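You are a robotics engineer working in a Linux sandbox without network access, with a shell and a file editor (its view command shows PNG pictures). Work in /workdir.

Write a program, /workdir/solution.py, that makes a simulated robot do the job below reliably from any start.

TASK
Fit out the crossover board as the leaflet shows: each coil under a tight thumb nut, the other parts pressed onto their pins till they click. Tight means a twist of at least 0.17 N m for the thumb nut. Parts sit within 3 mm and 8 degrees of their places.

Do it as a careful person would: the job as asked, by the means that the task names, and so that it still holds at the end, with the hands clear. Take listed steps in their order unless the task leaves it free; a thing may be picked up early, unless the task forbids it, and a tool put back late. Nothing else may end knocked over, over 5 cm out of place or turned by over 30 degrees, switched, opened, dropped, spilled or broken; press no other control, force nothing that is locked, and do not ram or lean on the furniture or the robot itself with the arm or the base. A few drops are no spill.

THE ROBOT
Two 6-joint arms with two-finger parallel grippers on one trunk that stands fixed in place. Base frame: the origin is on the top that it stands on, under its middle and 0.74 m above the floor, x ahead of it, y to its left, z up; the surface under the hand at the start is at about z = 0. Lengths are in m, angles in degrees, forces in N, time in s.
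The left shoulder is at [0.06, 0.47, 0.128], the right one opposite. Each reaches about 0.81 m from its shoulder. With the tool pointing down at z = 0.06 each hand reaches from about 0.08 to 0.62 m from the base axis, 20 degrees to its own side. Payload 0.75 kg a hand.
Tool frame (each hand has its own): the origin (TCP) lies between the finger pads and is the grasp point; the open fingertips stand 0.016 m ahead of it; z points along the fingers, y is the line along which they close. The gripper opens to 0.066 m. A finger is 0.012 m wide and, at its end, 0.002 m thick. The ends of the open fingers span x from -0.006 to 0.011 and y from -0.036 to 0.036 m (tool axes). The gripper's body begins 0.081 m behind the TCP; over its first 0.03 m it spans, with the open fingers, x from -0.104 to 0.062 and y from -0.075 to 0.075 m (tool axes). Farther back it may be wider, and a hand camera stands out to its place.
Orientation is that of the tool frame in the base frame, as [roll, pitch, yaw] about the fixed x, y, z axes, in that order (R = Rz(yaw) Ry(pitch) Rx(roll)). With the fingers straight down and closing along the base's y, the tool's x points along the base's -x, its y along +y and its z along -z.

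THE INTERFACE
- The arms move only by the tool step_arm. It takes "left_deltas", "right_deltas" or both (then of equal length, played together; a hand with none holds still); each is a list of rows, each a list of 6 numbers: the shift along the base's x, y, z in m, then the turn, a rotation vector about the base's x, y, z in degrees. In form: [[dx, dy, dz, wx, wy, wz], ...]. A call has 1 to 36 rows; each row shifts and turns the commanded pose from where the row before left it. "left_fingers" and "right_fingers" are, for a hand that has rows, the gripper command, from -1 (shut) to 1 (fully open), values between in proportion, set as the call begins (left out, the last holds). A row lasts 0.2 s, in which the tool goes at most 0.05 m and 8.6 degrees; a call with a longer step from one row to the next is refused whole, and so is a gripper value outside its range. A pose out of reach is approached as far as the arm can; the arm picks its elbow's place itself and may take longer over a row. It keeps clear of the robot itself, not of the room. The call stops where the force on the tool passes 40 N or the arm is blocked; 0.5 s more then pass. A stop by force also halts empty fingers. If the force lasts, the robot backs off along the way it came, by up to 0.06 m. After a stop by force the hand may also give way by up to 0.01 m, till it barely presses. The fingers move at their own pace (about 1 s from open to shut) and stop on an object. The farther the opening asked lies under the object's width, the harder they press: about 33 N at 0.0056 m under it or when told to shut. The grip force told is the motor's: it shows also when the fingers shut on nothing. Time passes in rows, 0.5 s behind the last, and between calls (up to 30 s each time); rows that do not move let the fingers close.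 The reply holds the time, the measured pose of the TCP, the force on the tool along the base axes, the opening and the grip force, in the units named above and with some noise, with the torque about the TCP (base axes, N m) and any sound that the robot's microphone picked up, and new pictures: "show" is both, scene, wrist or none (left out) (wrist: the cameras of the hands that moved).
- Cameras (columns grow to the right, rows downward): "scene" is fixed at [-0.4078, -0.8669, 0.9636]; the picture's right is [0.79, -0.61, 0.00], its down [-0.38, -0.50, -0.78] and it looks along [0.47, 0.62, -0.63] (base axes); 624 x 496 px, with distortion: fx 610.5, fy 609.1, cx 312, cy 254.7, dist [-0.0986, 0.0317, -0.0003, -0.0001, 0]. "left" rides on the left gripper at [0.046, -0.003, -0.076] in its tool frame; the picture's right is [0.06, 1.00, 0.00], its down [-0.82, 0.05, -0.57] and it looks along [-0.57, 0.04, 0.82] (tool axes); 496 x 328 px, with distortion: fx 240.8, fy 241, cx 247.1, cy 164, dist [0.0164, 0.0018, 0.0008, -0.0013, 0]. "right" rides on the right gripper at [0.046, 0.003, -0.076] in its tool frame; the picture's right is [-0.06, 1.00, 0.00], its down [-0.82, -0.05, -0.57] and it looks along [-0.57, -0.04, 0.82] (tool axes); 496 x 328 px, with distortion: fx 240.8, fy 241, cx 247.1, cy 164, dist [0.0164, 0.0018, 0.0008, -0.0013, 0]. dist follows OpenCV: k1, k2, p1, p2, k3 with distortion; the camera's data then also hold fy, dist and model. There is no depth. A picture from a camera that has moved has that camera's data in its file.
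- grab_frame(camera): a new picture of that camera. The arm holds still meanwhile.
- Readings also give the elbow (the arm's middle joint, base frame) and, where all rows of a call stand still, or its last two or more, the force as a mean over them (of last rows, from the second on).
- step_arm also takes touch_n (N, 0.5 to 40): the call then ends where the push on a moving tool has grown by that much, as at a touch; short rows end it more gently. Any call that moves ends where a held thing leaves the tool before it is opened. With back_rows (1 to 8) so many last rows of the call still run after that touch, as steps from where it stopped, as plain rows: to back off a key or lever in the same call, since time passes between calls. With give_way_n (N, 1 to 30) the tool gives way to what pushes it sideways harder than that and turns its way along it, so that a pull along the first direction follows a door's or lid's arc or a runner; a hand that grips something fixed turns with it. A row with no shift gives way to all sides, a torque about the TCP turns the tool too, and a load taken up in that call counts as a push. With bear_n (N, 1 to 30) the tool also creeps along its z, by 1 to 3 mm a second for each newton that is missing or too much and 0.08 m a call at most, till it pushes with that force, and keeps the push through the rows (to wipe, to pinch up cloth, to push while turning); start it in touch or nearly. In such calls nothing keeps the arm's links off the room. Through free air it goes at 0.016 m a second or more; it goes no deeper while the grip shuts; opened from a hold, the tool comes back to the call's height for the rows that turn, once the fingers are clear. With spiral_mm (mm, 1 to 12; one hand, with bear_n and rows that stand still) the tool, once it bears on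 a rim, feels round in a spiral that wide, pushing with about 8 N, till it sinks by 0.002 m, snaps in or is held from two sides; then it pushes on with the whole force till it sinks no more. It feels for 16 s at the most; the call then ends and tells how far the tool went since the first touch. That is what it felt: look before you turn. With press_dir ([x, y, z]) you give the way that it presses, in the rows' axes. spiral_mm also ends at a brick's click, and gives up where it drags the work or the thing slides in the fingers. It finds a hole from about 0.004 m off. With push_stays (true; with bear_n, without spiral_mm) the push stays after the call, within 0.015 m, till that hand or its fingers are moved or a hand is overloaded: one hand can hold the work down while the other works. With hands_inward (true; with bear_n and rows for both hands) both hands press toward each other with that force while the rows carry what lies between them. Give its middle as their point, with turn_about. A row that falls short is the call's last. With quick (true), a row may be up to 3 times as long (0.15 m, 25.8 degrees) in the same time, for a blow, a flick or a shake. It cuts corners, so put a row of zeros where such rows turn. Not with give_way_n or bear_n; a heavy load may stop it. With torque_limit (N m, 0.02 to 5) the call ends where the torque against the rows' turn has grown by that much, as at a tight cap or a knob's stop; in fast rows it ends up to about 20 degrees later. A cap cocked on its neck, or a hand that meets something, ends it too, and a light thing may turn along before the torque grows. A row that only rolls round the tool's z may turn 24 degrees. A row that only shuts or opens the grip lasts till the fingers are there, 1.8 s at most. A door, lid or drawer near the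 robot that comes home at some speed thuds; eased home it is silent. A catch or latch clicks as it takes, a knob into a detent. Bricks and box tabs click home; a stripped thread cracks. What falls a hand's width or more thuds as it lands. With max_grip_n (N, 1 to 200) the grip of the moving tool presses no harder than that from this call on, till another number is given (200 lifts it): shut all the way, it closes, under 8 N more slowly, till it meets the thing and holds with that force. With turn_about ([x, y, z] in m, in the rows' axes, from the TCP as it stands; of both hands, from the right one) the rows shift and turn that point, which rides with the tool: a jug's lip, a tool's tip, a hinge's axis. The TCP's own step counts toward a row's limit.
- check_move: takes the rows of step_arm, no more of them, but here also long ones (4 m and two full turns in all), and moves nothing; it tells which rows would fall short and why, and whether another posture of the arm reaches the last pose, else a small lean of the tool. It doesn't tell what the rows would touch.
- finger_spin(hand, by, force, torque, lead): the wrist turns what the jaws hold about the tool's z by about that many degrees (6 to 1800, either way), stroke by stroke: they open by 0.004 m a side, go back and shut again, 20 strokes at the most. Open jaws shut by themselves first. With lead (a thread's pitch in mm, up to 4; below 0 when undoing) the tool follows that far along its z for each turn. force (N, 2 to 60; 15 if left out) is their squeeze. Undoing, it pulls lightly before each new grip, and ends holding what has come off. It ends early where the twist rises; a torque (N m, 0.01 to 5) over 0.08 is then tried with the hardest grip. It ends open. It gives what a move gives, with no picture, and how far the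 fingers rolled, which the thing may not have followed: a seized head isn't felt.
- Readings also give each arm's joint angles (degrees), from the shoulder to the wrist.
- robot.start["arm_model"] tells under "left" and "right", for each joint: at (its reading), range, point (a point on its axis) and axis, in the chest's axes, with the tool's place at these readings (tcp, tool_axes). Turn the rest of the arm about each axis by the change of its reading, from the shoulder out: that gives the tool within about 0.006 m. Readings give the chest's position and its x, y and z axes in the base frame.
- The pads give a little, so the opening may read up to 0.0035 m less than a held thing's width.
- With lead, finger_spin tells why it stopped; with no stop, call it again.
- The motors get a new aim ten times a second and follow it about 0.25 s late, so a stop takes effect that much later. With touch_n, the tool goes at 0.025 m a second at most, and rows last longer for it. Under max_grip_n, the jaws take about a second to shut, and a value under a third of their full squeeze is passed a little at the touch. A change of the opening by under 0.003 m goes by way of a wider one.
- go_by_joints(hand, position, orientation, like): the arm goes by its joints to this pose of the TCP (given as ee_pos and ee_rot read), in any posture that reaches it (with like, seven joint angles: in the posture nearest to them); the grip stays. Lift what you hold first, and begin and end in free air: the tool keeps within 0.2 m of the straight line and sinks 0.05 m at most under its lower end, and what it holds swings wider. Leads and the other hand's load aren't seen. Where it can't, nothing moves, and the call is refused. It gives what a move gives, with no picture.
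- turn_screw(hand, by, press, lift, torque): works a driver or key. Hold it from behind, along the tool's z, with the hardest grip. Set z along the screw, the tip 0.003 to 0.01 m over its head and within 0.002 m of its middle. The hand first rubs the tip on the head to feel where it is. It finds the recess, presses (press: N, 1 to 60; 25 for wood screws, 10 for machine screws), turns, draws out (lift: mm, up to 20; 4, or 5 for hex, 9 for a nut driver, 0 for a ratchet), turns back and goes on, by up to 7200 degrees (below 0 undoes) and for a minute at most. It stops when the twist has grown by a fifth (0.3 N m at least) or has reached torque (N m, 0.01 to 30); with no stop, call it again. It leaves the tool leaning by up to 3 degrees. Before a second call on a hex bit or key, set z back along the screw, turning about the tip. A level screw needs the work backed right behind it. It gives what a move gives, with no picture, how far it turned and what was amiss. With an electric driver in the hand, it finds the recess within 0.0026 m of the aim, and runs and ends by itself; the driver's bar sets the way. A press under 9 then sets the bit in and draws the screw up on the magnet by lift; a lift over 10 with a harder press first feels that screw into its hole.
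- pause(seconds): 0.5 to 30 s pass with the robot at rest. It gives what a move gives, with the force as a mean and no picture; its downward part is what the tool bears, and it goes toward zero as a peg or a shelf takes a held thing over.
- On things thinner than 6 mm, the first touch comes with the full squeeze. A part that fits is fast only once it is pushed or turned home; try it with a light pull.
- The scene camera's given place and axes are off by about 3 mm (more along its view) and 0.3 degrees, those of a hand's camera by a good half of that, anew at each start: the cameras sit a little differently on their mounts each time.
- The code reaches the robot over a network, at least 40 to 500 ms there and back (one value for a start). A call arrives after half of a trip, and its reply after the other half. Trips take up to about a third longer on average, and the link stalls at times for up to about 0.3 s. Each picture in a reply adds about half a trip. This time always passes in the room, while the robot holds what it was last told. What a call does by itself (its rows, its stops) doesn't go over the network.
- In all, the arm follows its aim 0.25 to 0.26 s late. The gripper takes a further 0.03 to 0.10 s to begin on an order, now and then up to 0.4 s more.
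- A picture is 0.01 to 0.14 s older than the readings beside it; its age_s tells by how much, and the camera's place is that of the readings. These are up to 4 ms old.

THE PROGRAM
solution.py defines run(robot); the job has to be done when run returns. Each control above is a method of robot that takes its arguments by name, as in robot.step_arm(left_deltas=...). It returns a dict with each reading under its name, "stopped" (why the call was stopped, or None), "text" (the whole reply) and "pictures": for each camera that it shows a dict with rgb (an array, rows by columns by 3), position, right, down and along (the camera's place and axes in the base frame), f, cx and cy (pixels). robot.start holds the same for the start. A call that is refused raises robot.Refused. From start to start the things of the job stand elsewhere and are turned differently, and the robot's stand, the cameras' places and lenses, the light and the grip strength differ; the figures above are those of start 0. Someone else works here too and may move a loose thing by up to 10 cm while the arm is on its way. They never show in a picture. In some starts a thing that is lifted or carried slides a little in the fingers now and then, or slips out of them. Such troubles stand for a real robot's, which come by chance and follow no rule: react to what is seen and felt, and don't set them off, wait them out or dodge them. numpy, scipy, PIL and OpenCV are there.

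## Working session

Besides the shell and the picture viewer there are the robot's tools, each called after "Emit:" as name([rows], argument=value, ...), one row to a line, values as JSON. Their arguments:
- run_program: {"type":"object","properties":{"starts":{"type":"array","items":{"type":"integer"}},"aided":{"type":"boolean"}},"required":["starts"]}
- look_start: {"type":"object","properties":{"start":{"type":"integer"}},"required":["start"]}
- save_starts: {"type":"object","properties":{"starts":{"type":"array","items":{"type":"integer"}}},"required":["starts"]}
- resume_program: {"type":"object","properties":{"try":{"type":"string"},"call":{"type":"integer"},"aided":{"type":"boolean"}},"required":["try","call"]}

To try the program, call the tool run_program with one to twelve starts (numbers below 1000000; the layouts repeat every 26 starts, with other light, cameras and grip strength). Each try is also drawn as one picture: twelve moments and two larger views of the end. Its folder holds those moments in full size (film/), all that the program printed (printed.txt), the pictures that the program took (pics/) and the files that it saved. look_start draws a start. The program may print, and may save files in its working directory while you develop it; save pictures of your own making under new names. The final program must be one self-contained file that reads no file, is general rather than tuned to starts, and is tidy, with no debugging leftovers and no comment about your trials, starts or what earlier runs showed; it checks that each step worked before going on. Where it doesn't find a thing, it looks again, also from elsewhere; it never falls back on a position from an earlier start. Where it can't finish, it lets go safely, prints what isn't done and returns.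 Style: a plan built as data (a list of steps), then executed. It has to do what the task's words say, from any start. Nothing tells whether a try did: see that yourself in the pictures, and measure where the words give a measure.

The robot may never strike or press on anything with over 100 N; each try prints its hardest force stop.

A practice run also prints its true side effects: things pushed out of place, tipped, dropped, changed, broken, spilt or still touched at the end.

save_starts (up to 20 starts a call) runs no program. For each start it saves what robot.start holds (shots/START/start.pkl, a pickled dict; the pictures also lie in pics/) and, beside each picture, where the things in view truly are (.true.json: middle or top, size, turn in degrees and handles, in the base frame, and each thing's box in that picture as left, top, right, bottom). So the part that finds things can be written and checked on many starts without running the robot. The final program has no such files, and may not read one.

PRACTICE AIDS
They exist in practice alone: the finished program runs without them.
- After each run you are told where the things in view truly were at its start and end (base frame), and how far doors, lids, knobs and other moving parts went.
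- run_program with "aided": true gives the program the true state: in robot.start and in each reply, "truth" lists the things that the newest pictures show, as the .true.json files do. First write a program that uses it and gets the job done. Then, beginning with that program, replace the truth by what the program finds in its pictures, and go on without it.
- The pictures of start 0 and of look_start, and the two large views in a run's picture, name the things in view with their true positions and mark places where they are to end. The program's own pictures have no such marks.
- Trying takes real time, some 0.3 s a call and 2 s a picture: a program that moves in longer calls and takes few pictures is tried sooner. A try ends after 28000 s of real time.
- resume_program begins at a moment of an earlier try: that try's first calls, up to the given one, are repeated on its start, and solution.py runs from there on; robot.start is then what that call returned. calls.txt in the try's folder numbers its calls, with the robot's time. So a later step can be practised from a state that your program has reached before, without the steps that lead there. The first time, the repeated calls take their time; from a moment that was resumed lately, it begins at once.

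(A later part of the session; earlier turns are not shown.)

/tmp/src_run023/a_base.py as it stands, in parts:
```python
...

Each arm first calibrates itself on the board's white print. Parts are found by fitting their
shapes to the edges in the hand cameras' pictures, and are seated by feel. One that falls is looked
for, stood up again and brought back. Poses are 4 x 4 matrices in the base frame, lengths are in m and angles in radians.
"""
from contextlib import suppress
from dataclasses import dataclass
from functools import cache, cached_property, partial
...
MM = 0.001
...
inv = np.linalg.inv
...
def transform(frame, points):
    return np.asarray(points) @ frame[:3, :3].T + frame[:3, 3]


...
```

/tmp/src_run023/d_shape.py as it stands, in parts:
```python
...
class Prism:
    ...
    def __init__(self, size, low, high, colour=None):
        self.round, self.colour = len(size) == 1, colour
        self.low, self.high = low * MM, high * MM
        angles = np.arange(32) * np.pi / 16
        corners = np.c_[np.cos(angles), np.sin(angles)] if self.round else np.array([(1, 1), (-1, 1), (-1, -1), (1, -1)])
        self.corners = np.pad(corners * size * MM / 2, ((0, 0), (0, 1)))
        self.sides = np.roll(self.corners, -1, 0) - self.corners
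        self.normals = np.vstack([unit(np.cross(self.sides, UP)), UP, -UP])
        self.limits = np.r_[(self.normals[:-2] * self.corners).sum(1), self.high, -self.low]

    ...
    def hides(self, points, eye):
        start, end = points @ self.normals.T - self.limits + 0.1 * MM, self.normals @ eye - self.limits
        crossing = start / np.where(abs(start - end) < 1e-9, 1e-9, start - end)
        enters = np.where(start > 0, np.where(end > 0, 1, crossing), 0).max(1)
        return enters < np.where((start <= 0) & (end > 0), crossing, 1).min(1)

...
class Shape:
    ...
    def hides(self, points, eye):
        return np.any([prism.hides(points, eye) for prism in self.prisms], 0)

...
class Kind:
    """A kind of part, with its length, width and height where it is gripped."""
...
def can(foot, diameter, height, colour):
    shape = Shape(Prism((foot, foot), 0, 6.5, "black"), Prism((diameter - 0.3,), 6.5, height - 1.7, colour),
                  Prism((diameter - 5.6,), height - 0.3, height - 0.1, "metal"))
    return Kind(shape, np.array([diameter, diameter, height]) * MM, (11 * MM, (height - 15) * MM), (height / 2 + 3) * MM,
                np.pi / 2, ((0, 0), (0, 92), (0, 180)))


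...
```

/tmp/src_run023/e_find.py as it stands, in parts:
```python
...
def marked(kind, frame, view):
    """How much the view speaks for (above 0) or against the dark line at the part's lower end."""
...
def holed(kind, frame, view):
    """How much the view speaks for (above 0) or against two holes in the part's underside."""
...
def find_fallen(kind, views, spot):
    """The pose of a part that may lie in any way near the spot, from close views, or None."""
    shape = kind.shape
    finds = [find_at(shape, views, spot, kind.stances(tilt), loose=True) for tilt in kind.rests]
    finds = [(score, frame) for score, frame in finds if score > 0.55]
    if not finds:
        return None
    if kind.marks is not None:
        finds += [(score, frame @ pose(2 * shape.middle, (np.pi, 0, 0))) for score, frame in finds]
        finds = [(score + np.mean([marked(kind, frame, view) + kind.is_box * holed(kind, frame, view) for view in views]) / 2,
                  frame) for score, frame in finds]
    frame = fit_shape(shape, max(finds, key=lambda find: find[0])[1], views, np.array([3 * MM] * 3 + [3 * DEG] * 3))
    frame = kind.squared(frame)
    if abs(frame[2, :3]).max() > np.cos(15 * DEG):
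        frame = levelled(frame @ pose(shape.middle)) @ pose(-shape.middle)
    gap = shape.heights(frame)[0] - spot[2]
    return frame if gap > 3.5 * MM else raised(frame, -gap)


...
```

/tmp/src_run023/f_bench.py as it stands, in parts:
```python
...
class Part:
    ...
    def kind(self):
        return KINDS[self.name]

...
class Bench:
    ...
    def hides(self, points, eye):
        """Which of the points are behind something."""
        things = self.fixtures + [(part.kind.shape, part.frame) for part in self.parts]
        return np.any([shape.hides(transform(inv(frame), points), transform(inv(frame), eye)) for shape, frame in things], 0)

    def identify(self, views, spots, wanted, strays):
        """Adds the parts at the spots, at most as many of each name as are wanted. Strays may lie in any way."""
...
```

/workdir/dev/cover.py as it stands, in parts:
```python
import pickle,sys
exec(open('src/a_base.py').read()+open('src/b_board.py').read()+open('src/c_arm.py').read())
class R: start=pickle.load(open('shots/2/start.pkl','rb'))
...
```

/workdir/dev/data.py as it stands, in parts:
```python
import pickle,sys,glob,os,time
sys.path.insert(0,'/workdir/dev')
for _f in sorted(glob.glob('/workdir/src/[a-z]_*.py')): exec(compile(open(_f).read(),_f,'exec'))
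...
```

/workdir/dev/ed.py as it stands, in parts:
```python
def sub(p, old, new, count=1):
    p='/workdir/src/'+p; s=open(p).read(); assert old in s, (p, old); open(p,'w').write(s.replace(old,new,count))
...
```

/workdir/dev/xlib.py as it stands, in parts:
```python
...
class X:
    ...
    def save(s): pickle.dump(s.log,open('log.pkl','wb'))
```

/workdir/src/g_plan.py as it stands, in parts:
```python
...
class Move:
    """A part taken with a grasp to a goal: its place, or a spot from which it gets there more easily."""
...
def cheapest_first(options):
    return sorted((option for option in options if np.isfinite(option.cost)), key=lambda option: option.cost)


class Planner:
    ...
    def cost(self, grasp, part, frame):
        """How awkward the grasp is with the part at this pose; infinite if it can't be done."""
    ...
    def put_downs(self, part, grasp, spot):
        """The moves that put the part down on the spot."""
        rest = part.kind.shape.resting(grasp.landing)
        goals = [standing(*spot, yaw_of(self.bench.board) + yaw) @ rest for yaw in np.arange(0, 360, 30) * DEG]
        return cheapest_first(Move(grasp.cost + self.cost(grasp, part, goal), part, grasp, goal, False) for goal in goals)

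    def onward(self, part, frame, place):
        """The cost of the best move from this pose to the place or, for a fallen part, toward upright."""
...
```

```bash
cd /workdir; cat src/h_job.py
```

```text
# ---------------------------------------------------------------- the job

@dataclass
class Step:
    action: str
    name: str
    place: str = None

    def __str__(self):
        return f"{self.action.replace('_', ' ')} the {self.name}" + f" at {self.place}" * bool(self.place)


PLAN = [Step("measure", "board"),
        Step("look_over", "table"),
        Step("slide_on", "large coil", "L1"),
        Step("slide_on", "medium coil", "L2"),
        Step("slide_on", "small coil", "L3"),
        Step("slide_on", "thumb nut", "L1"), Step("tighten", "thumb nut", "L1"),
        Step("slide_on", "thumb nut", "L2"), Step("tighten", "thumb nut", "L2"),
        Step("slide_on", "thumb nut", "L3"), Step("tighten", "thumb nut", "L3"),
        Step("press_on", "cement resistor", "R1"),
        Step("press_on", "cement resistor", "R2"),
        Step("press_on", "black capacitor", "C2"),
        Step("press_on", "blue capacitor", "C1"),
        Step("press_on", "red capacitor", "C4"),
        Step("press_on", "yellow capacitor", "C3"),
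        Step("press_on", "tweeter fuse", "F1"),
        Step("press_on", "terminal strip", "IN"),
        Step("press_on", "terminal strip", "OUT"),
        Step("withdraw", "hands")]

# The left hand's views, mirrored for the right: of the board (x and y from its middle, z, heading,
# lean), and of the table (distance from the shoulder, azimuth, lean).
BOARD_VIEWS = [(0.0, 0.06, 0.14, 0, -10), (-0.02, 0.12, 0.13, -70, 0), (0.01, 0.0, 0.11, -90, 0), (-0.03, 0.05, 0.11, 50, 0)]
TABLE_VIEWS = ([(0.42, azimuth, -12) for azimuth in (-70, -50, -30, -10, 8)]
               + [(0.22, azimuth, -18) for azimuth in (5, -18, -40, -62, -84, -105)])
FREE_STUD = 14 * MM     # what a coil leaves of its stud
THREAD = 6 * MM         # how far above the coil a nut meets the thread
PITCH = 1 * MM
STROKE = 155 * DEG      # the last joint's swing to either side
NUDGES = [(0, 0, 0)] * 2 + [(radius * np.cos(angle), radius * np.sin(angle), 0) for radius, angle in zip(
    np.repeat((1.5 * MM, 2.7 * MM), 7), np.arange(14) * 154 * DEG)]
TIGHT, FIRM = 0.35, 0.24    # twists in N m as read, with the wrist's friction
TRIES = 8


class Job:
    def __init__(self, robot):
        self.robot = robot
        self.arms = [Arm(robot, side) for side in ("left", "right")]
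        self.bench = Bench(self.arms)
        self.planner = Planner(self.arms, self.bench)
        self.surveys = self.circuits = 0

    # Getting about.

    @staticmethod
    def home(arm):
        return pointing_down((0.28, 0.85 * arm.shoulder[1], 0.16), 0)

    def make_way(self, arm):
        for other in self.arms:
            if other is not arm and norm((other.tool() - self.home(other))[:3, 3]) > 0.04:
                other.follow(self.route(other, self.home(other)))

    def route(self, arm, goal):
        """A path to the goal over everything, with a bend if something tall is in between."""
        hang = 0 if arm.load is None else arm.load.kind.shape.heights(arm.held)[1]
        height = CRUISE + max(0, hang - 0.028)
        start, end = (arm.within_reach(raised(tool, max(0, height - tool[2, 3]))) for tool in (arm.tool(), goal))
        hub = np.array([0.27, 0.4 * arm.shoulder[1], max(start[2, 3], end[2, 3])])
        stops = [moved(tool, hub - tool[:3, 3], (0, 0, arm.angles(pointing_down(hub, 0))[0] - arm.angles(tool)[0]))
                 for tool in (start, end)]
        paths = [[tool for a, b in zip(way, way[1:]) for tool in arm.between(a, b)]
                 for way in ([start, end], [start, stops[0], end], [start, stops[1], end], [start, *stops, end])]
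        path = max(paths, key=lambda tools: min(
            [0.03] + [self.bench.clearance(tool, arm.opening(), arm.load) for tool in tools[:-1]]))
        return [start, *path, goal]

    def travel(self, arm, goal, **options):
        self.make_way(arm)
        arm.follow(self.route(arm, goal), **options)

    def can_reach(self, arm, goal):
        """Whether the arm gets to the goal, with a margin toward its own shoulder."""
        self.make_way(arm)
        return arm.can_follow(self.route(arm, moved(goal, -4 * MM * unit(arm.wrist(goal) * (1, 1, 0)))))

    def is_free(self, arm, tool):
        return arm.slack(tool) > 0 and self.bench.clearance(tool, FULL_OPENING) > 0.01 and self.can_reach(arm, tool)

    def look_from(self, arm, tool):
        self.travel(arm, arm.within_reach(tool), opening=FULL_OPENING)
        return arm.look()

    def look_round(self, point, height, lean, distance):
        """Pictures of a point from up to four sides, which differ from one time to the next."""
        views, turns = [], np.array([-120, -40, 40, 120]) + (0, 25, -25)[self.circuits % 3]
        self.circuits += 1
        for arm in sorted(self.arms, key=lambda arm: norm(point - arm.shoulder)):
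            for heading in np.arctan2(*(point - arm.shoulder)[1::-1]) + turns * DEG if len(views) < 2 else ():
                for back in (distance, distance + 0.06):
                    tool = arm.within_reach(pointing_down((*point[:2], height), heading, lean) @ pose((back, 0, 0)))
                    if norm((tool[:3, 3] - point)[:2]) < distance + 0.08 and self.is_free(arm, tool):
                        views.append(self.look_from(arm, tool))
                        break
        return views

    # Finding things.

    def survey(self):
        """Looks over the whole table, each time from other places, for the leaflet and the missing parts."""
        views, offset = [], (0, -9, 7)[self.surveys % 3]
        for arm, (radius, azimuth, lean) in product(self.arms[::-1], TABLE_VIEWS):
            heading = np.sign(arm.shoulder[1]) * (azimuth + offset) * DEG
            position = arm.shoulder * (1, 1, 0) + (radius * np.cos(heading), radius * np.sin(heading), 0.22)
            views.append(self.look_from(arm, pointing_down(position, heading, lean * DEG)))
        if self.bench.leaflet is None:
            leaflet = find_leaflet(views, level_grid(TABLE_MIDDLE, TABLE_REACH, 4 * MM))
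            if leaflet is not None:
                self.bench.set_leaflet(leaflet)
        self.identify(views, TABLE_MIDDLE, TABLE_REACH)
        self.surveys += 1

    def identify(self, views, middle, reach):
        """Finds the missing parts that the views show within a reach of a point."""
        wanted = [step.name for step in PLAN if step.action in ("slide_on", "press_on")]
        for part in self.bench.parts:
            wanted.remove(part.name)
            for view in views:
                pixels = view.project(transform(part.frame, part.kind.shape.points))
                if view.sees(pixels).any():
                    view.mask(pixels)
        spots = spots_of_things(views, *self.bench.grid(middle, reach, 4 * MM))
        spots = [spot for spot in spots if all(norm((spot - part.middle)[:2]) > 0.015 for part in self.bench.parts)]
        self.bench.identify(views, spots, wanted, strays=self.surveys > 0)

    def lose(self, part, point):
        """Forgets where the part was, and looks for it round a point."""
        self.bench.parts.remove(part)
        views = self.look_round(point, 0.17, -15 * DEG, 0.07)
        if views:
            self.identify(views, point, 0.16)

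    def examine(self, part):
        """Sees from close by how a part lies that may have fallen over."""
        spot = np.r_[part.middle[:2], self.bench.level(part.middle)]
        views = self.look_round(spot, CRUISE, 5 * DEG, 0.04)
        part.frame, part.is_sure = find_fallen(part.kind, views, spot) if views else part.frame, True
        if part.frame is None:
            self.bench.parts.remove(part)

    def loose_parts(self, name):
        """The loose parts of this name. One that has strayed comes first: it may lie in the way."""
        for searches in range(3):
            if searches:
                self.survey()
            for part in [part for part in self.bench.parts if not part.is_sure]:
                self.examine(part)
            loose = [part for part in self.bench.parts if part.name == name and part.place is None]
            if loose:
                return [part for part in loose if part.has_strayed] or loose
        raise Defeat("it was not found")

    def inspect(self, arm, part, tool):
        """Measures the part's pose from above a tool pose, in doubt also from aside. Returns how far off it was."""
        yaws = (0, -12, 12) if part.kind.period or tumbles(part.frame) else (0,)
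        stances = [moved(part.frame, -part.frame[:3, 3], yaw * DEG * UP) for yaw in yaws]
        find = partial(find_at, part.kind.shape, spot=part.frame[:3, 3], stances=stances)
        rise = (part.kind.size[2] + 0.035) * UP
        above, aside = (arm.within_reach(pointing_down(
            tool[:3, 3] + rise, heading_of(tool) + turn, np.clip(lean_of(tool), -30 * DEG, lean)))
            for turn, lean in ((0, 15 * DEG), (np.sign(arm.angles(tool)[5]) * 70 * DEG, 0)))
        above = max(above, tool @ pose(-rise), key=lambda place: min(self.bench.clearance(place, FULL_OPENING), 0.01))
        views = [self.look_from(arm, above)]
        finds = [find(views)]
        if finds[0][0] < 0.96 and self.is_free(arm, aside):
            views.append(self.look_from(arm, aside))
            finds = [find(views), finds[0], find(views[1:])]
        for score, frame in finds:
            if score > 0.6:
                shift, part.frame = norm((frame - part.frame)[:3, 3]), frame
                return shift
        self.lose(part, part.middle)
        raise Setback("it was not where it had been")

    # Handling.

    def fetch(self, name, place):
        """Ends with such a part in a hand that can put it on the place. Returns the arm and the part's goal."""
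        for _ in range(TRIES):
            can_take = cache(lambda grasp, part: self.can_reach(grasp.arm, grasp.tool(part.frame)))
            parts = self.loose_parts(name)
            moves = (move for move in self.planner.moves(parts, place) if can_take(move.grasp, move.part))
            move = next((move for move in islice(moves, 30)
                         if move.is_last or self.can_reach(move.grasp.arm, move.grasp.tool(move.goal))), None)
            if move is None:
                parts[0].is_sure = False
                raise Setback("there is no room to grip it")
            part, grasp = move.part, move.grasp
            shift = self.inspect(grasp.arm, part, grasp.tool(part.frame))
            if shift > 0.012 or np.isinf(self.planner.cost(grasp, part, part.frame)):
                continue
            self.grip(grasp, part)
            if move.is_last:
                return grasp.arm, move.goal
            self.set_down(grasp.arm, move.goal)
        raise Setback("it could not be brought to its place")

    def grip(self, grasp, part):
        arm, tool = grasp.arm, grasp.tool(part.frame)
        above = raised(tool, part.kind.shape.heights(part.frame)[1] + 8 * MM - transform(tool, (0, 0, TIP))[2])
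        if norm(difference(tool, arm.tool())[3:]) > 15 * DEG:
            self.travel(arm, raised(above, 0.015))
        arm.follow([above], pace=0.01, opening=grasp.opening)
        arm.settle(above, within=1.5 * MM)
        if arm.lower(tool) < 5 * MM:
            arm.settle(tool, tries=3)
            arm.step([STILL], opening=0)
        if abs(arm.opening() + 1.2 * MM - grasp.width) > 2.5 * MM:
            arm.step([STILL], opening=grasp.opening)
            self.planner.failed.append(tool)
            part.is_sure = False
            raise Setback("the fingers did not get hold of it")
        arm.load, arm.held = part, inv(arm.tool()) @ part.frame
        arm.held[1, 3] = 0
        arm.follow([raised(arm.tool(), 0.03)], pace=0.008)

    def hover(self, arm, goal, height):
        """Brings the held part high over its goal. Returns the tool's pose that puts it there."""
        self.travel(arm, raised(goal @ inv(arm.held), height + 24 * MM))
        view = arm.look()
        arm.load.frame = view.tool @ arm.held
        camera, agreeing, _ = fit_print(view, self.bench.board, np.array([3 * MM] * 3 + [0.6 * DEG] * 3),
                                        lambda points: self.bench.hides(points, view.camera[:3, 3]))
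        return (view.camera @ inv(camera) if agreeing > 60 else np.eye(4)) @ goal @ inv(arm.held)

    def feel_in(self, arm, entered, nudges):
        """Lowers the held part till its pins or its stud are 6 mm in it, anew with each nudge if it meets their tips."""
        for nudge in nudges:
            tool = moved(entered, nudge)
            arm.follow([raised(tool, 10 * MM)], pace=0.006)
            arm.settle(raised(tool, 10 * MM), tries=2)
            clicks = arm.clicks
            if arm.lower(tool, 1 * MM) < 3.3 * MM or arm.clicks > clicks:
                return True
            arm.push([raised(arm.tool(), 5 * MM)], 0.005)
        return False

    def release(self, arm):
        """Opens the fingers a little and takes them straight up."""
        tool, arm.load = arm.tool(), None
        arm.push([tool], 0.005, opening=min(arm.opening() + 11 * MM, FULL_OPENING))
        arm.follow([raised(tool, 0.02), arm.within_reach(raised(tool, max(0.04, CRUISE - tool[2, 3])))], pace=0.015)

    def set_down(self, arm, goal):
        part = arm.load
        part.is_sure = not tumbles(part.frame)
        tool = self.hover(arm, goal, 0)
        arm.follow([raised(tool, 8 * MM)], pace=0.006)
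        arm.lower(tool, 2 * MM)
        part.frame = moved(goal, (arm.tool() @ arm.held - goal)[:3, 3] * (1, 1, 0))
        self.release(arm)

    def leave_on(self, arm, goal, place):
        """Lets go of the part on its place, and sees that it stays there."""
        part, tool = arm.load, goal @ inv(arm.held)
        part.frame = goal
        self.release(arm)
        if self.inspect(arm, part, tool) > 6 * MM:
            part.is_sure, part.has_strayed = False, True
            raise Setback("it did not stay on its place")
        part.frame, part.place = goal, place

    # The steps.

    def measure(self, _):
        """Finds the board and calibrates both arms on its print."""
        for arm in self.arms:
            arm.follow(self.route(arm, self.home(arm)))
        scene = View(self.robot.grab_frame(camera="scene")["pictures"]["scene"])
        board = search_board(scene, standing(0.3, 0, BOARD_TOP, -90 * DEG), 0.2, np.arange(-30, 31, 3) * DEG, 3 * MM)
        sightings = []
        for arm in self.arms:
            side = np.sign(arm.shoulder[1])
            views = [self.look_from(arm, pointing_down((board[0, 3] + x, board[1, 3] + side * y, z),
                                                       side * heading * DEG, lean * DEG))
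                     for x, y, z, heading, lean in BOARD_VIEWS]
            arm.mount = find_mount(views, arm.told_mount)
            for view in views:
                arm.place_view(view)
            seen = [(arm, view, sight_board(view, board)) for view in views]
            seen = [sighting for sighting in seen if sighting[2] is not None]
            if len(seen) < 2:
                raise Setback("its print was not found")
            sightings += seen
        self.bench.set_board(calibrate(self.arms, sightings, board))

    def look_over(self, _):
        self.survey()

    def slide_on(self, step):
        top = raised(self.bench.place(step.place), STUDS[step.place] * MM)
        depth = FREE_STUD - THREAD if step.name == "thumb nut" else STUDS[step.place] * MM
        arm, goal = self.fetch(step.name, raised(top, -depth))
        tool = self.hover(arm, goal, depth - 6 * MM)
        if not self.feel_in(arm, raised(tool, depth - 6 * MM), NUDGES) or arm.lower(tool, 2 * MM) > depth / 2:
            raise Setback("it did not go onto its stud")
        self.leave_on(arm, goal, step.place)

    def tighten(self, step):
        """Runs the nut down stroke by stroke. It is pulled tight once it has stopped two strokes in a row."""
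        nut = next(part for part in self.bench.parts if (part.name, part.place) == (step.name, step.place))
        seat = self.bench.place(step.place)[2, 3] + STUDS[step.place] * MM - FREE_STUD
        centre, gap = nut.frame[:3, 3] + (nut.kind.grips[0] + TIP) * UP, nut.kind.size[0] + 11 * MM
        arm = max(self.arms, key=lambda arm: arm.slack(pointing_down(centre, 0)))
        tool = pointing_down(centre, arm.angles(pointing_down(centre, 0))[0] + STROKE)
        self.travel(arm, raised(tool, 0.025), opening=gap)
        arm.settle(raised(tool, 0.025), within=1.5 * MM)
        if arm.lower(tool) > 5 * MM:
            raise Setback("the fingers met something on their way down")
        stops, twists = 0, []
        try:
            for _ in range(16):
                arm.settle(tool, within=1.2 * MM, tries=2)
                arm.step([STILL], opening=0)
                if abs(arm.opening() + 1.2 * MM - nut.kind.size[0]) > 3 * MM:
                    raise Setback("the fingers did not get hold of it")
                arm.lower(arm.tool(), 2 * MM)
                stops = stops + 1 if arm.roll(STROKE, 9 * DEG, torque_limit=0.12)["stopped"] else 0
                if stops > 1 and self.pull_tight(arm, twists):
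                    return
                sunk = min(PITCH * (arm.angles(arm.tool())[5] + STROKE) / (2 * np.pi), nut.frame[2, 3] - seat)
                nut.frame, tool = raised(nut.frame, -sunk), raised(tool, -sunk)
                arm.push([pointing_down(tool[:3, 3], heading_of(arm.tool()))], 0.005, opening=gap)
                arm.roll(-STROKE, 20 * DEG)
            raise Setback("it did not get tight")
        finally:
            self.release(arm)

    def pull_tight(self, arm, twists):
        """Turns on in small steps and adds to the twists felt, till the fingers begin to roll off the nut.

        Tells whether the twist got high, or has often been as high as the fingers hold.
        """
        start = arm.tool()
        for angle in np.arange(arm.angles(start)[5] + 5 * DEG, STROKE, 5 * DEG)[:14]:
            twists.append(arm.roll(angle, 3 * DEG)[arm.side + "_wrist_torque"][2])
            if twists[-1] > TIGHT and sum(twist > FIRM for twist in twists) > 2:
                return True
            if norm((arm.tool() - start)[:3, 3]) > 2.5 * MM:
                break
        return sum(twist > FIRM for twist in twists) > 8

    def press_on(self, step):
        """A square foot doesn't show how its holes lie, so that part is also tried a quarter turn on."""
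        arm, goal = self.fetch(step.name, self.bench.place(step.place))
        part, clicks, tries = arm.load, arm.clicks, [(goal, NUDGES)]
        if part.kind.period == np.pi / 2:
            grasp = Grasp(arm, arm.held, arm.opening())
            other = min((moved(goal, turn=yaw * DEG * UP) for yaw in (-90, 90)),
                        key=lambda frame: self.planner.cost(grasp, part, frame))
            tries = [(goal, NUDGES[:2]), (other, NUDGES[:9]), (goal, NUDGES[2:]), (other, NUDGES[9:])]
        for goal, nudges in tries:
            if self.feel_in(arm, self.hover(arm, goal, 0), nudges):
                for force in (8, 12, 16, 22):
                    if arm.clicks == clicks:
                        arm.bear(force)
                break
        if arm.clicks == clicks:
            raise Setback("it did not click")
        self.leave_on(arm, goal, step.place)

    def withdraw(self, _):
        for arm in self.arms:
            self.travel(arm, self.home(arm), opening=FULL_OPENING)

    # Setbacks.

    def recover(self):
        """Takes the hands up, puts down what they still hold, and looks for what they have lost."""
        for arm in self.arms:
            part, tool, way_back = arm.load, arm.tool(), arm.came_from - arm.tool()[:3, 3]
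            if arm.opening() < 5 * MM:
                arm.load = None
            arm.follow([arm.within_reach(raised(tool, max(0, CRUISE - tool[2, 3])))], pace=0.01)
            if arm.load is not None:
                grasp = Grasp(arm, arm.held, arm.opening())
                spots = sorted(self.planner.free_spots(part), key=lambda spot: norm(spot - tool[:3, 3]))
                moves = cheapest_first(move for spot in spots[:6] for move in self.planner.put_downs(part, grasp, spot))
                if not moves:
                    raise Defeat("there is no room to put it down")
                self.set_down(arm, moves[0].goal)
                part.is_sure = False
            elif part is not None:
                self.lose(part, tool[:3, 3] + unit(way_back) * min(norm(way_back), 0.07))

    def attempt(self, step):
        """Does the step, with new tries after setbacks. Tells whether it got done."""
        for tries in range(TRIES):
            try:
                if tries:
                    self.recover()
                getattr(self, step.action)(step)
                return True
            except (Setback, self.robot.Refused) as setback:
                print(f"To {step}: {setback}")
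                if isinstance(setback, Defeat):
                    break
        return False

    def give_up(self):
        """Puts down what the hands hold and takes them away, as far as that can be done."""
        for action in (self.recover, lambda: self.withdraw(None)):
            with suppress(Setback, self.robot.Refused):
                action()


def run(robot):
    job = Job(robot)
    for index, step in enumerate(PLAN):
        if not job.attempt(step):
            job.give_up()
            print("Not done:", "; ".join(map(str, PLAN[index:])))
            return
    print("The board is fitted out.")
```

```bash
cd /workdir/dev; cat > /tmp/fix.py <<'EOF'
import sys
sys.path.insert(0,'/workdir/dev')
from ed import sub
sub('a_base.py','''Each arm first calibrates itself on the board's white print. Parts are found by fitting their
shapes to the edges in the hand cameras' pictures, and are seated by feel. One that falls is looked
for, stood up again and brought back. Poses are 4 x 4 matrices in the base frame, lengths are in m and angles in radians.
''','''Each arm first calibrates itself on the board's white print. Parts are found by fitting their
shapes to the edges in the hand cameras' pictures, and are seated by feel. One that falls is looked
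for, stood up again and brought back.

Poses are 4 x 4 matrices in the base frame, lengths are in m and angles in radians.
''')
sub('d_shape.py','''        corners = np.c_[np.cos(angles), np.sin(angles)] if self.round else np.array([(1, 1), (-1, 1), (-1, -1), (1, -1)])
''','''        square = np.array([(1, 1), (-1, 1), (-1, -1), (1, -1)])
        corners = np.c_[np.cos(angles), np.sin(angles)] if self.round else square
''')
sub('d_shape.py','''    return Kind(shape, np.array([diameter, diameter, height]) * MM, (11 * MM, (height - 15) * MM), (height / 2 + 3) * MM,
                np.pi / 2, ((0, 0), (0, 92), (0, 180)))
''','''    return Kind(shape, np.array([diameter, diameter, height]) * MM, (11 * MM, (height - 15) * MM),
                (height / 2 + 3) * MM, np.pi / 2, ((0, 0), (0, 92), (0, 180)))
''')
sub('e_find.py','''        finds = [(score + np.mean([marked(kind, frame, view) + kind.is_box * holed(kind, frame, view) for view in views]) / 2,
                  frame) for score, frame in finds]
''','''        finds = [(score + np.mean([marked(kind, frame, view) + kind.is_box * holed(kind, frame, view)
                                   for view in views]) / 2, frame) for score, frame in finds]
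''')
sub('f_bench.py','''        return np.any([shape.hides(transform(inv(frame), points), transform(inv(frame), eye)) for shape, frame in things], 0)
''','''        return np.any([shape.hides(transform(inv(frame), points), transform(inv(frame), eye))
                       for shape, frame in things], 0)
''')
sub('g_plan.py','''        return cheapest_first(Move(grasp.cost + self.cost(grasp, part, goal), part, grasp, goal, False) for goal in goals)
''','''        return cheapest_first(Move(grasp.cost + self.cost(grasp, part, goal), part, grasp, goal, False)
                              for goal in goals)
''')
sub('h_job.py','''BOARD_VIEWS = [(0.0, 0.06, 0.14, 0, -10), (-0.02, 0.12, 0.13, -70, 0), (0.01, 0.0, 0.11, -90, 0), (-0.03, 0.05, 0.11, 50, 0)]
''','''BOARD_VIEWS = [(0.0, 0.06, 0.14, 0, -10), (-0.02, 0.12, 0.13, -70, 0),
               (0.01, 0.0, 0.11, -90, 0), (-0.03, 0.05, 0.11, 50, 0)]
''')
sub('h_job.py','''"""Lowers the held part till its pins or its stud are 6 mm in it, anew with each nudge if it meets their tips."""''',
'''"""Lowers the held part 6 mm onto its pins or its stud, anew with each nudge if it meets their tips."""''')
EOF
python3 /tmp/fix.py; cd /workdir; awk 'length>120 {print FILENAME": "FNR": "length}' src/*.py; dev/build.sh final; python3 -m pyflakes solution.py 2>&1 | head; cp -r src /tmp/src_run026; ls start0/pics; ls *.png 2>/dev/null; ls
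```

```text
1602 solution.py
python3.13: No module named pyflakes
000_left.json
000_left.png
000_right.json
000_right.png
000_scene.json
000_scene.png
__pycache__
dev
pics
runs
shots
solution.py
src
start0
v
```

View /workdir/start0/pics/000_scene.png

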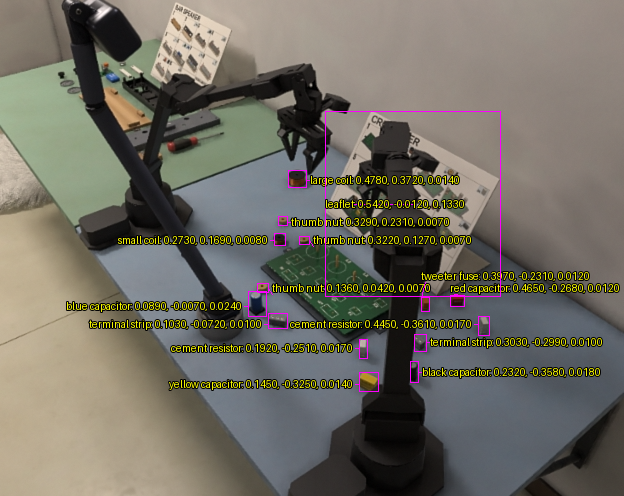

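```bash
cd /workdir; ls v | grep -i -E "leaf|lf" | head -20; ls v | wc -l; ls dev | tr '\n' ' '
```

```text
4
ba.pkl ba2.pkl board0.py boards.pkl build.sh cols.pkl cover.py data.py drops.py ed.py errfit.py fing.pkl fing.py fing2.py fits.pkl geo.py ik.py insp.py keys.py kin.py lay.py mont.py mosaic.png nom.pkl plot.py recal.py sh.sh sight.pkl t_aim.py t_board.py t_cal.py t_cal2.py t_coil.py t_dims.py t_exam.py t_fall.py t_find.py t_fit.py t_fric.py t_fric2.py t_hand.py t_insp.py t_joint.py t_min.py t_mock.py t_none.py t_peck.py t_plan.py t_press.py t_press2.py t_tight.py t_tmp.py t_var.py t_var2.py t_var3.py trace.py x1.py x2.py x3.py x4.py x5.py x6.py x7.py x8.py x_common.py xlib.py 
```

```bash
cd /workdir; ls v; ls /tmp/*.png | head -80; ls runs | head -20; ls runs/$(ls runs | head -1)
```

```text
a.png
b.png
f.png
lay.png
/tmp/a.png
/tmp/coil.png
002_start1
004_start0
005_start0
005_start26
006_start0
007_start2
008_start2
009_start2
010_start0
010_start1
010_start10
010_start11
010_start19
010_start24
010_start25
010_start3
010_start4
010_start5
010_start6
010_start7
pics
```

```bash
cd /workdir; ls runs/002_start1/pics | head -40; ls runs/004_start0 runs/004_start0/pics | head -60; ls runs/025_start45 runs/025_start45/pics | head -50
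```

```text
000_left.json
000_left.png
000_right.json
000_right.png
000_scene.json
000_scene.png
runs/004_start0:
calls.txt
film
film.png
log.pkl
pics
printed.txt
solution.py

runs/004_start0/pics:
000_left.json
000_left.png
000_right.json
000_right.png
000_scene.json
000_scene.png
001_right.json
001_right.png
002_left.json
002_left.png
003_left.json
003_left.png
005_left.json
005_left.png
006_left.json
006_left.png
007_left.json
007_left.png
009_left.json
009_left.png
010_left.json
010_left.png
011_left.json
011_left.png
runs/025_start45:
calls.txt
film
film.png
log.pkl
out.txt
pics
printed.txt
solution.py

runs/025_start45/pics:
000_left.json
000_left.png
000_right.json
000_right.png
000_scene.json
000_scene.png
004_scene.json
004_scene.png
006_left.json
006_left.png
009_left.json
009_left.png
011_left.json
011_left.png
014_left.json
014_left.png
018_right.json
018_right.png
021_right.json
021_right.png
023_right.json
023_right.png
026_right.json
026_right.png
030_right.json
030_right.png
032_right.json
032_right.png
035_right.json
035_right.png
038_right.json
038_right.png
040_right.json
040_right.png
043_right.json
043_right.png
045_right.json
045_right.png
048_right.json
```

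```bash
cd /workdir; python3 - <<'EOF'
from PIL import Image
import glob
fs=sorted(glob.glob('runs/004_start0/pics/*.png'))
print(len(fs))
W=Image.new('RGB',(248*6,164*((len(fs)+5)//6)))
for i,f in enumerate(fs):
    W.paste(Image.open(f).resize((248,164)),(248*(i%6),164*(i//6)))
W.save('/tmp/a.png')
print([f.split('/')[-1] for f in fs])
EOF
```

```text
12
['000_left.png', '000_right.png', '000_scene.png', '001_right.png', '002_left.png', '003_left.png', '005_left.png', '006_left.png', '007_left.png', '009_left.png', '010_left.png', '011_left.png']
```

View /tmp/a.png

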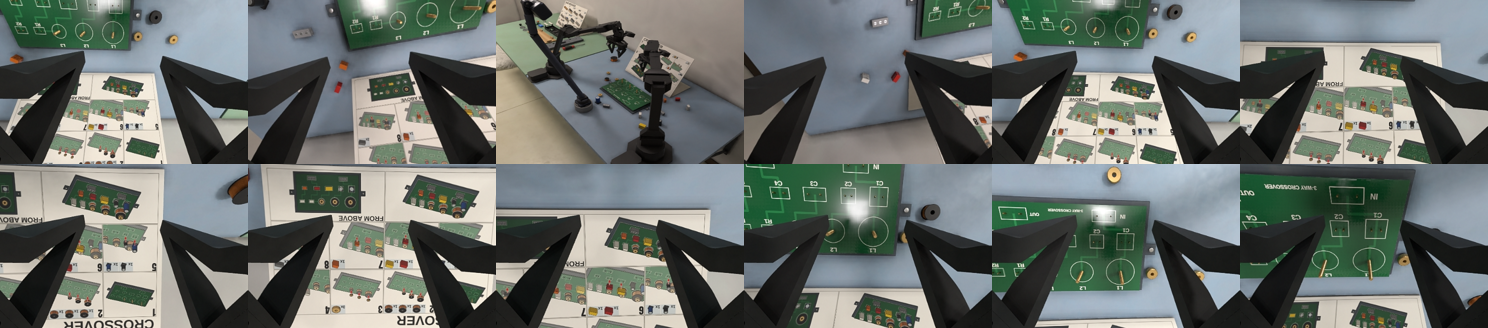

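View /workdir/dev/mosaic.png

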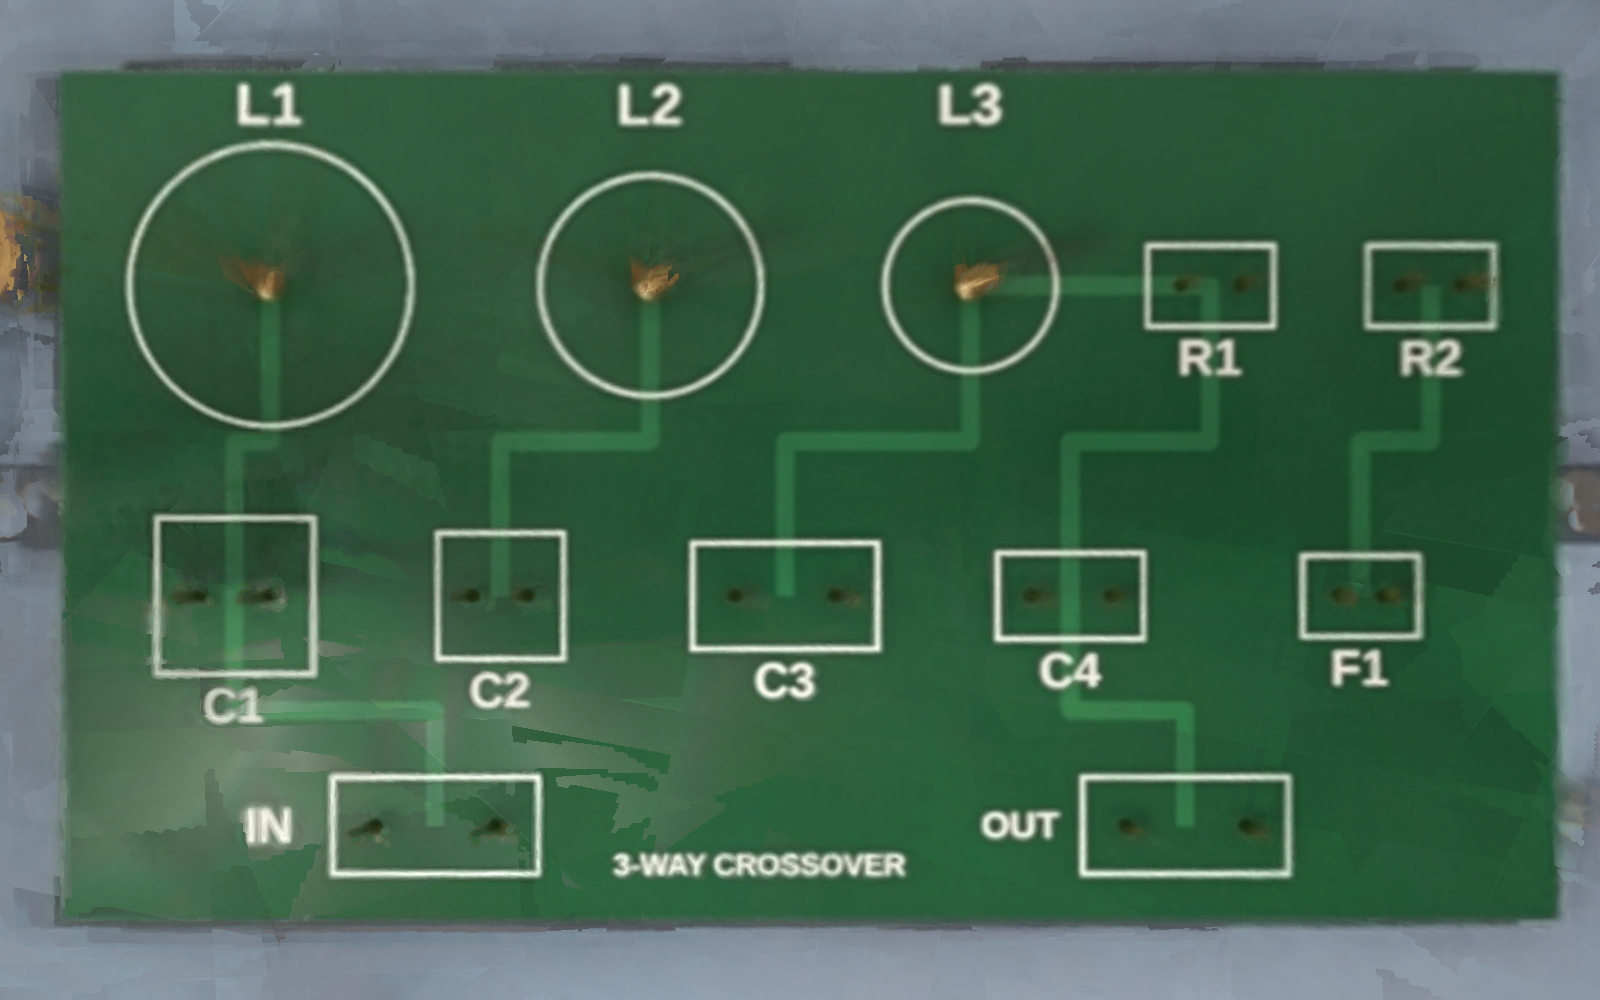

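```bash
cd /workdir; python3 - <<'EOF'
from PIL import Image
fs=['runs/004_start0/pics/005_left.png','runs/004_start0/pics/006_left.png']
W=Image.new('RGB',(992,656*2))
for i,f in enumerate(fs):
    W.paste(Image.open(f).rotate(180).resize((992,656),Image.LANCZOS),(0,656*i))
W.save('/tmp/a.png')
EOF
```

```text
(no output)
```

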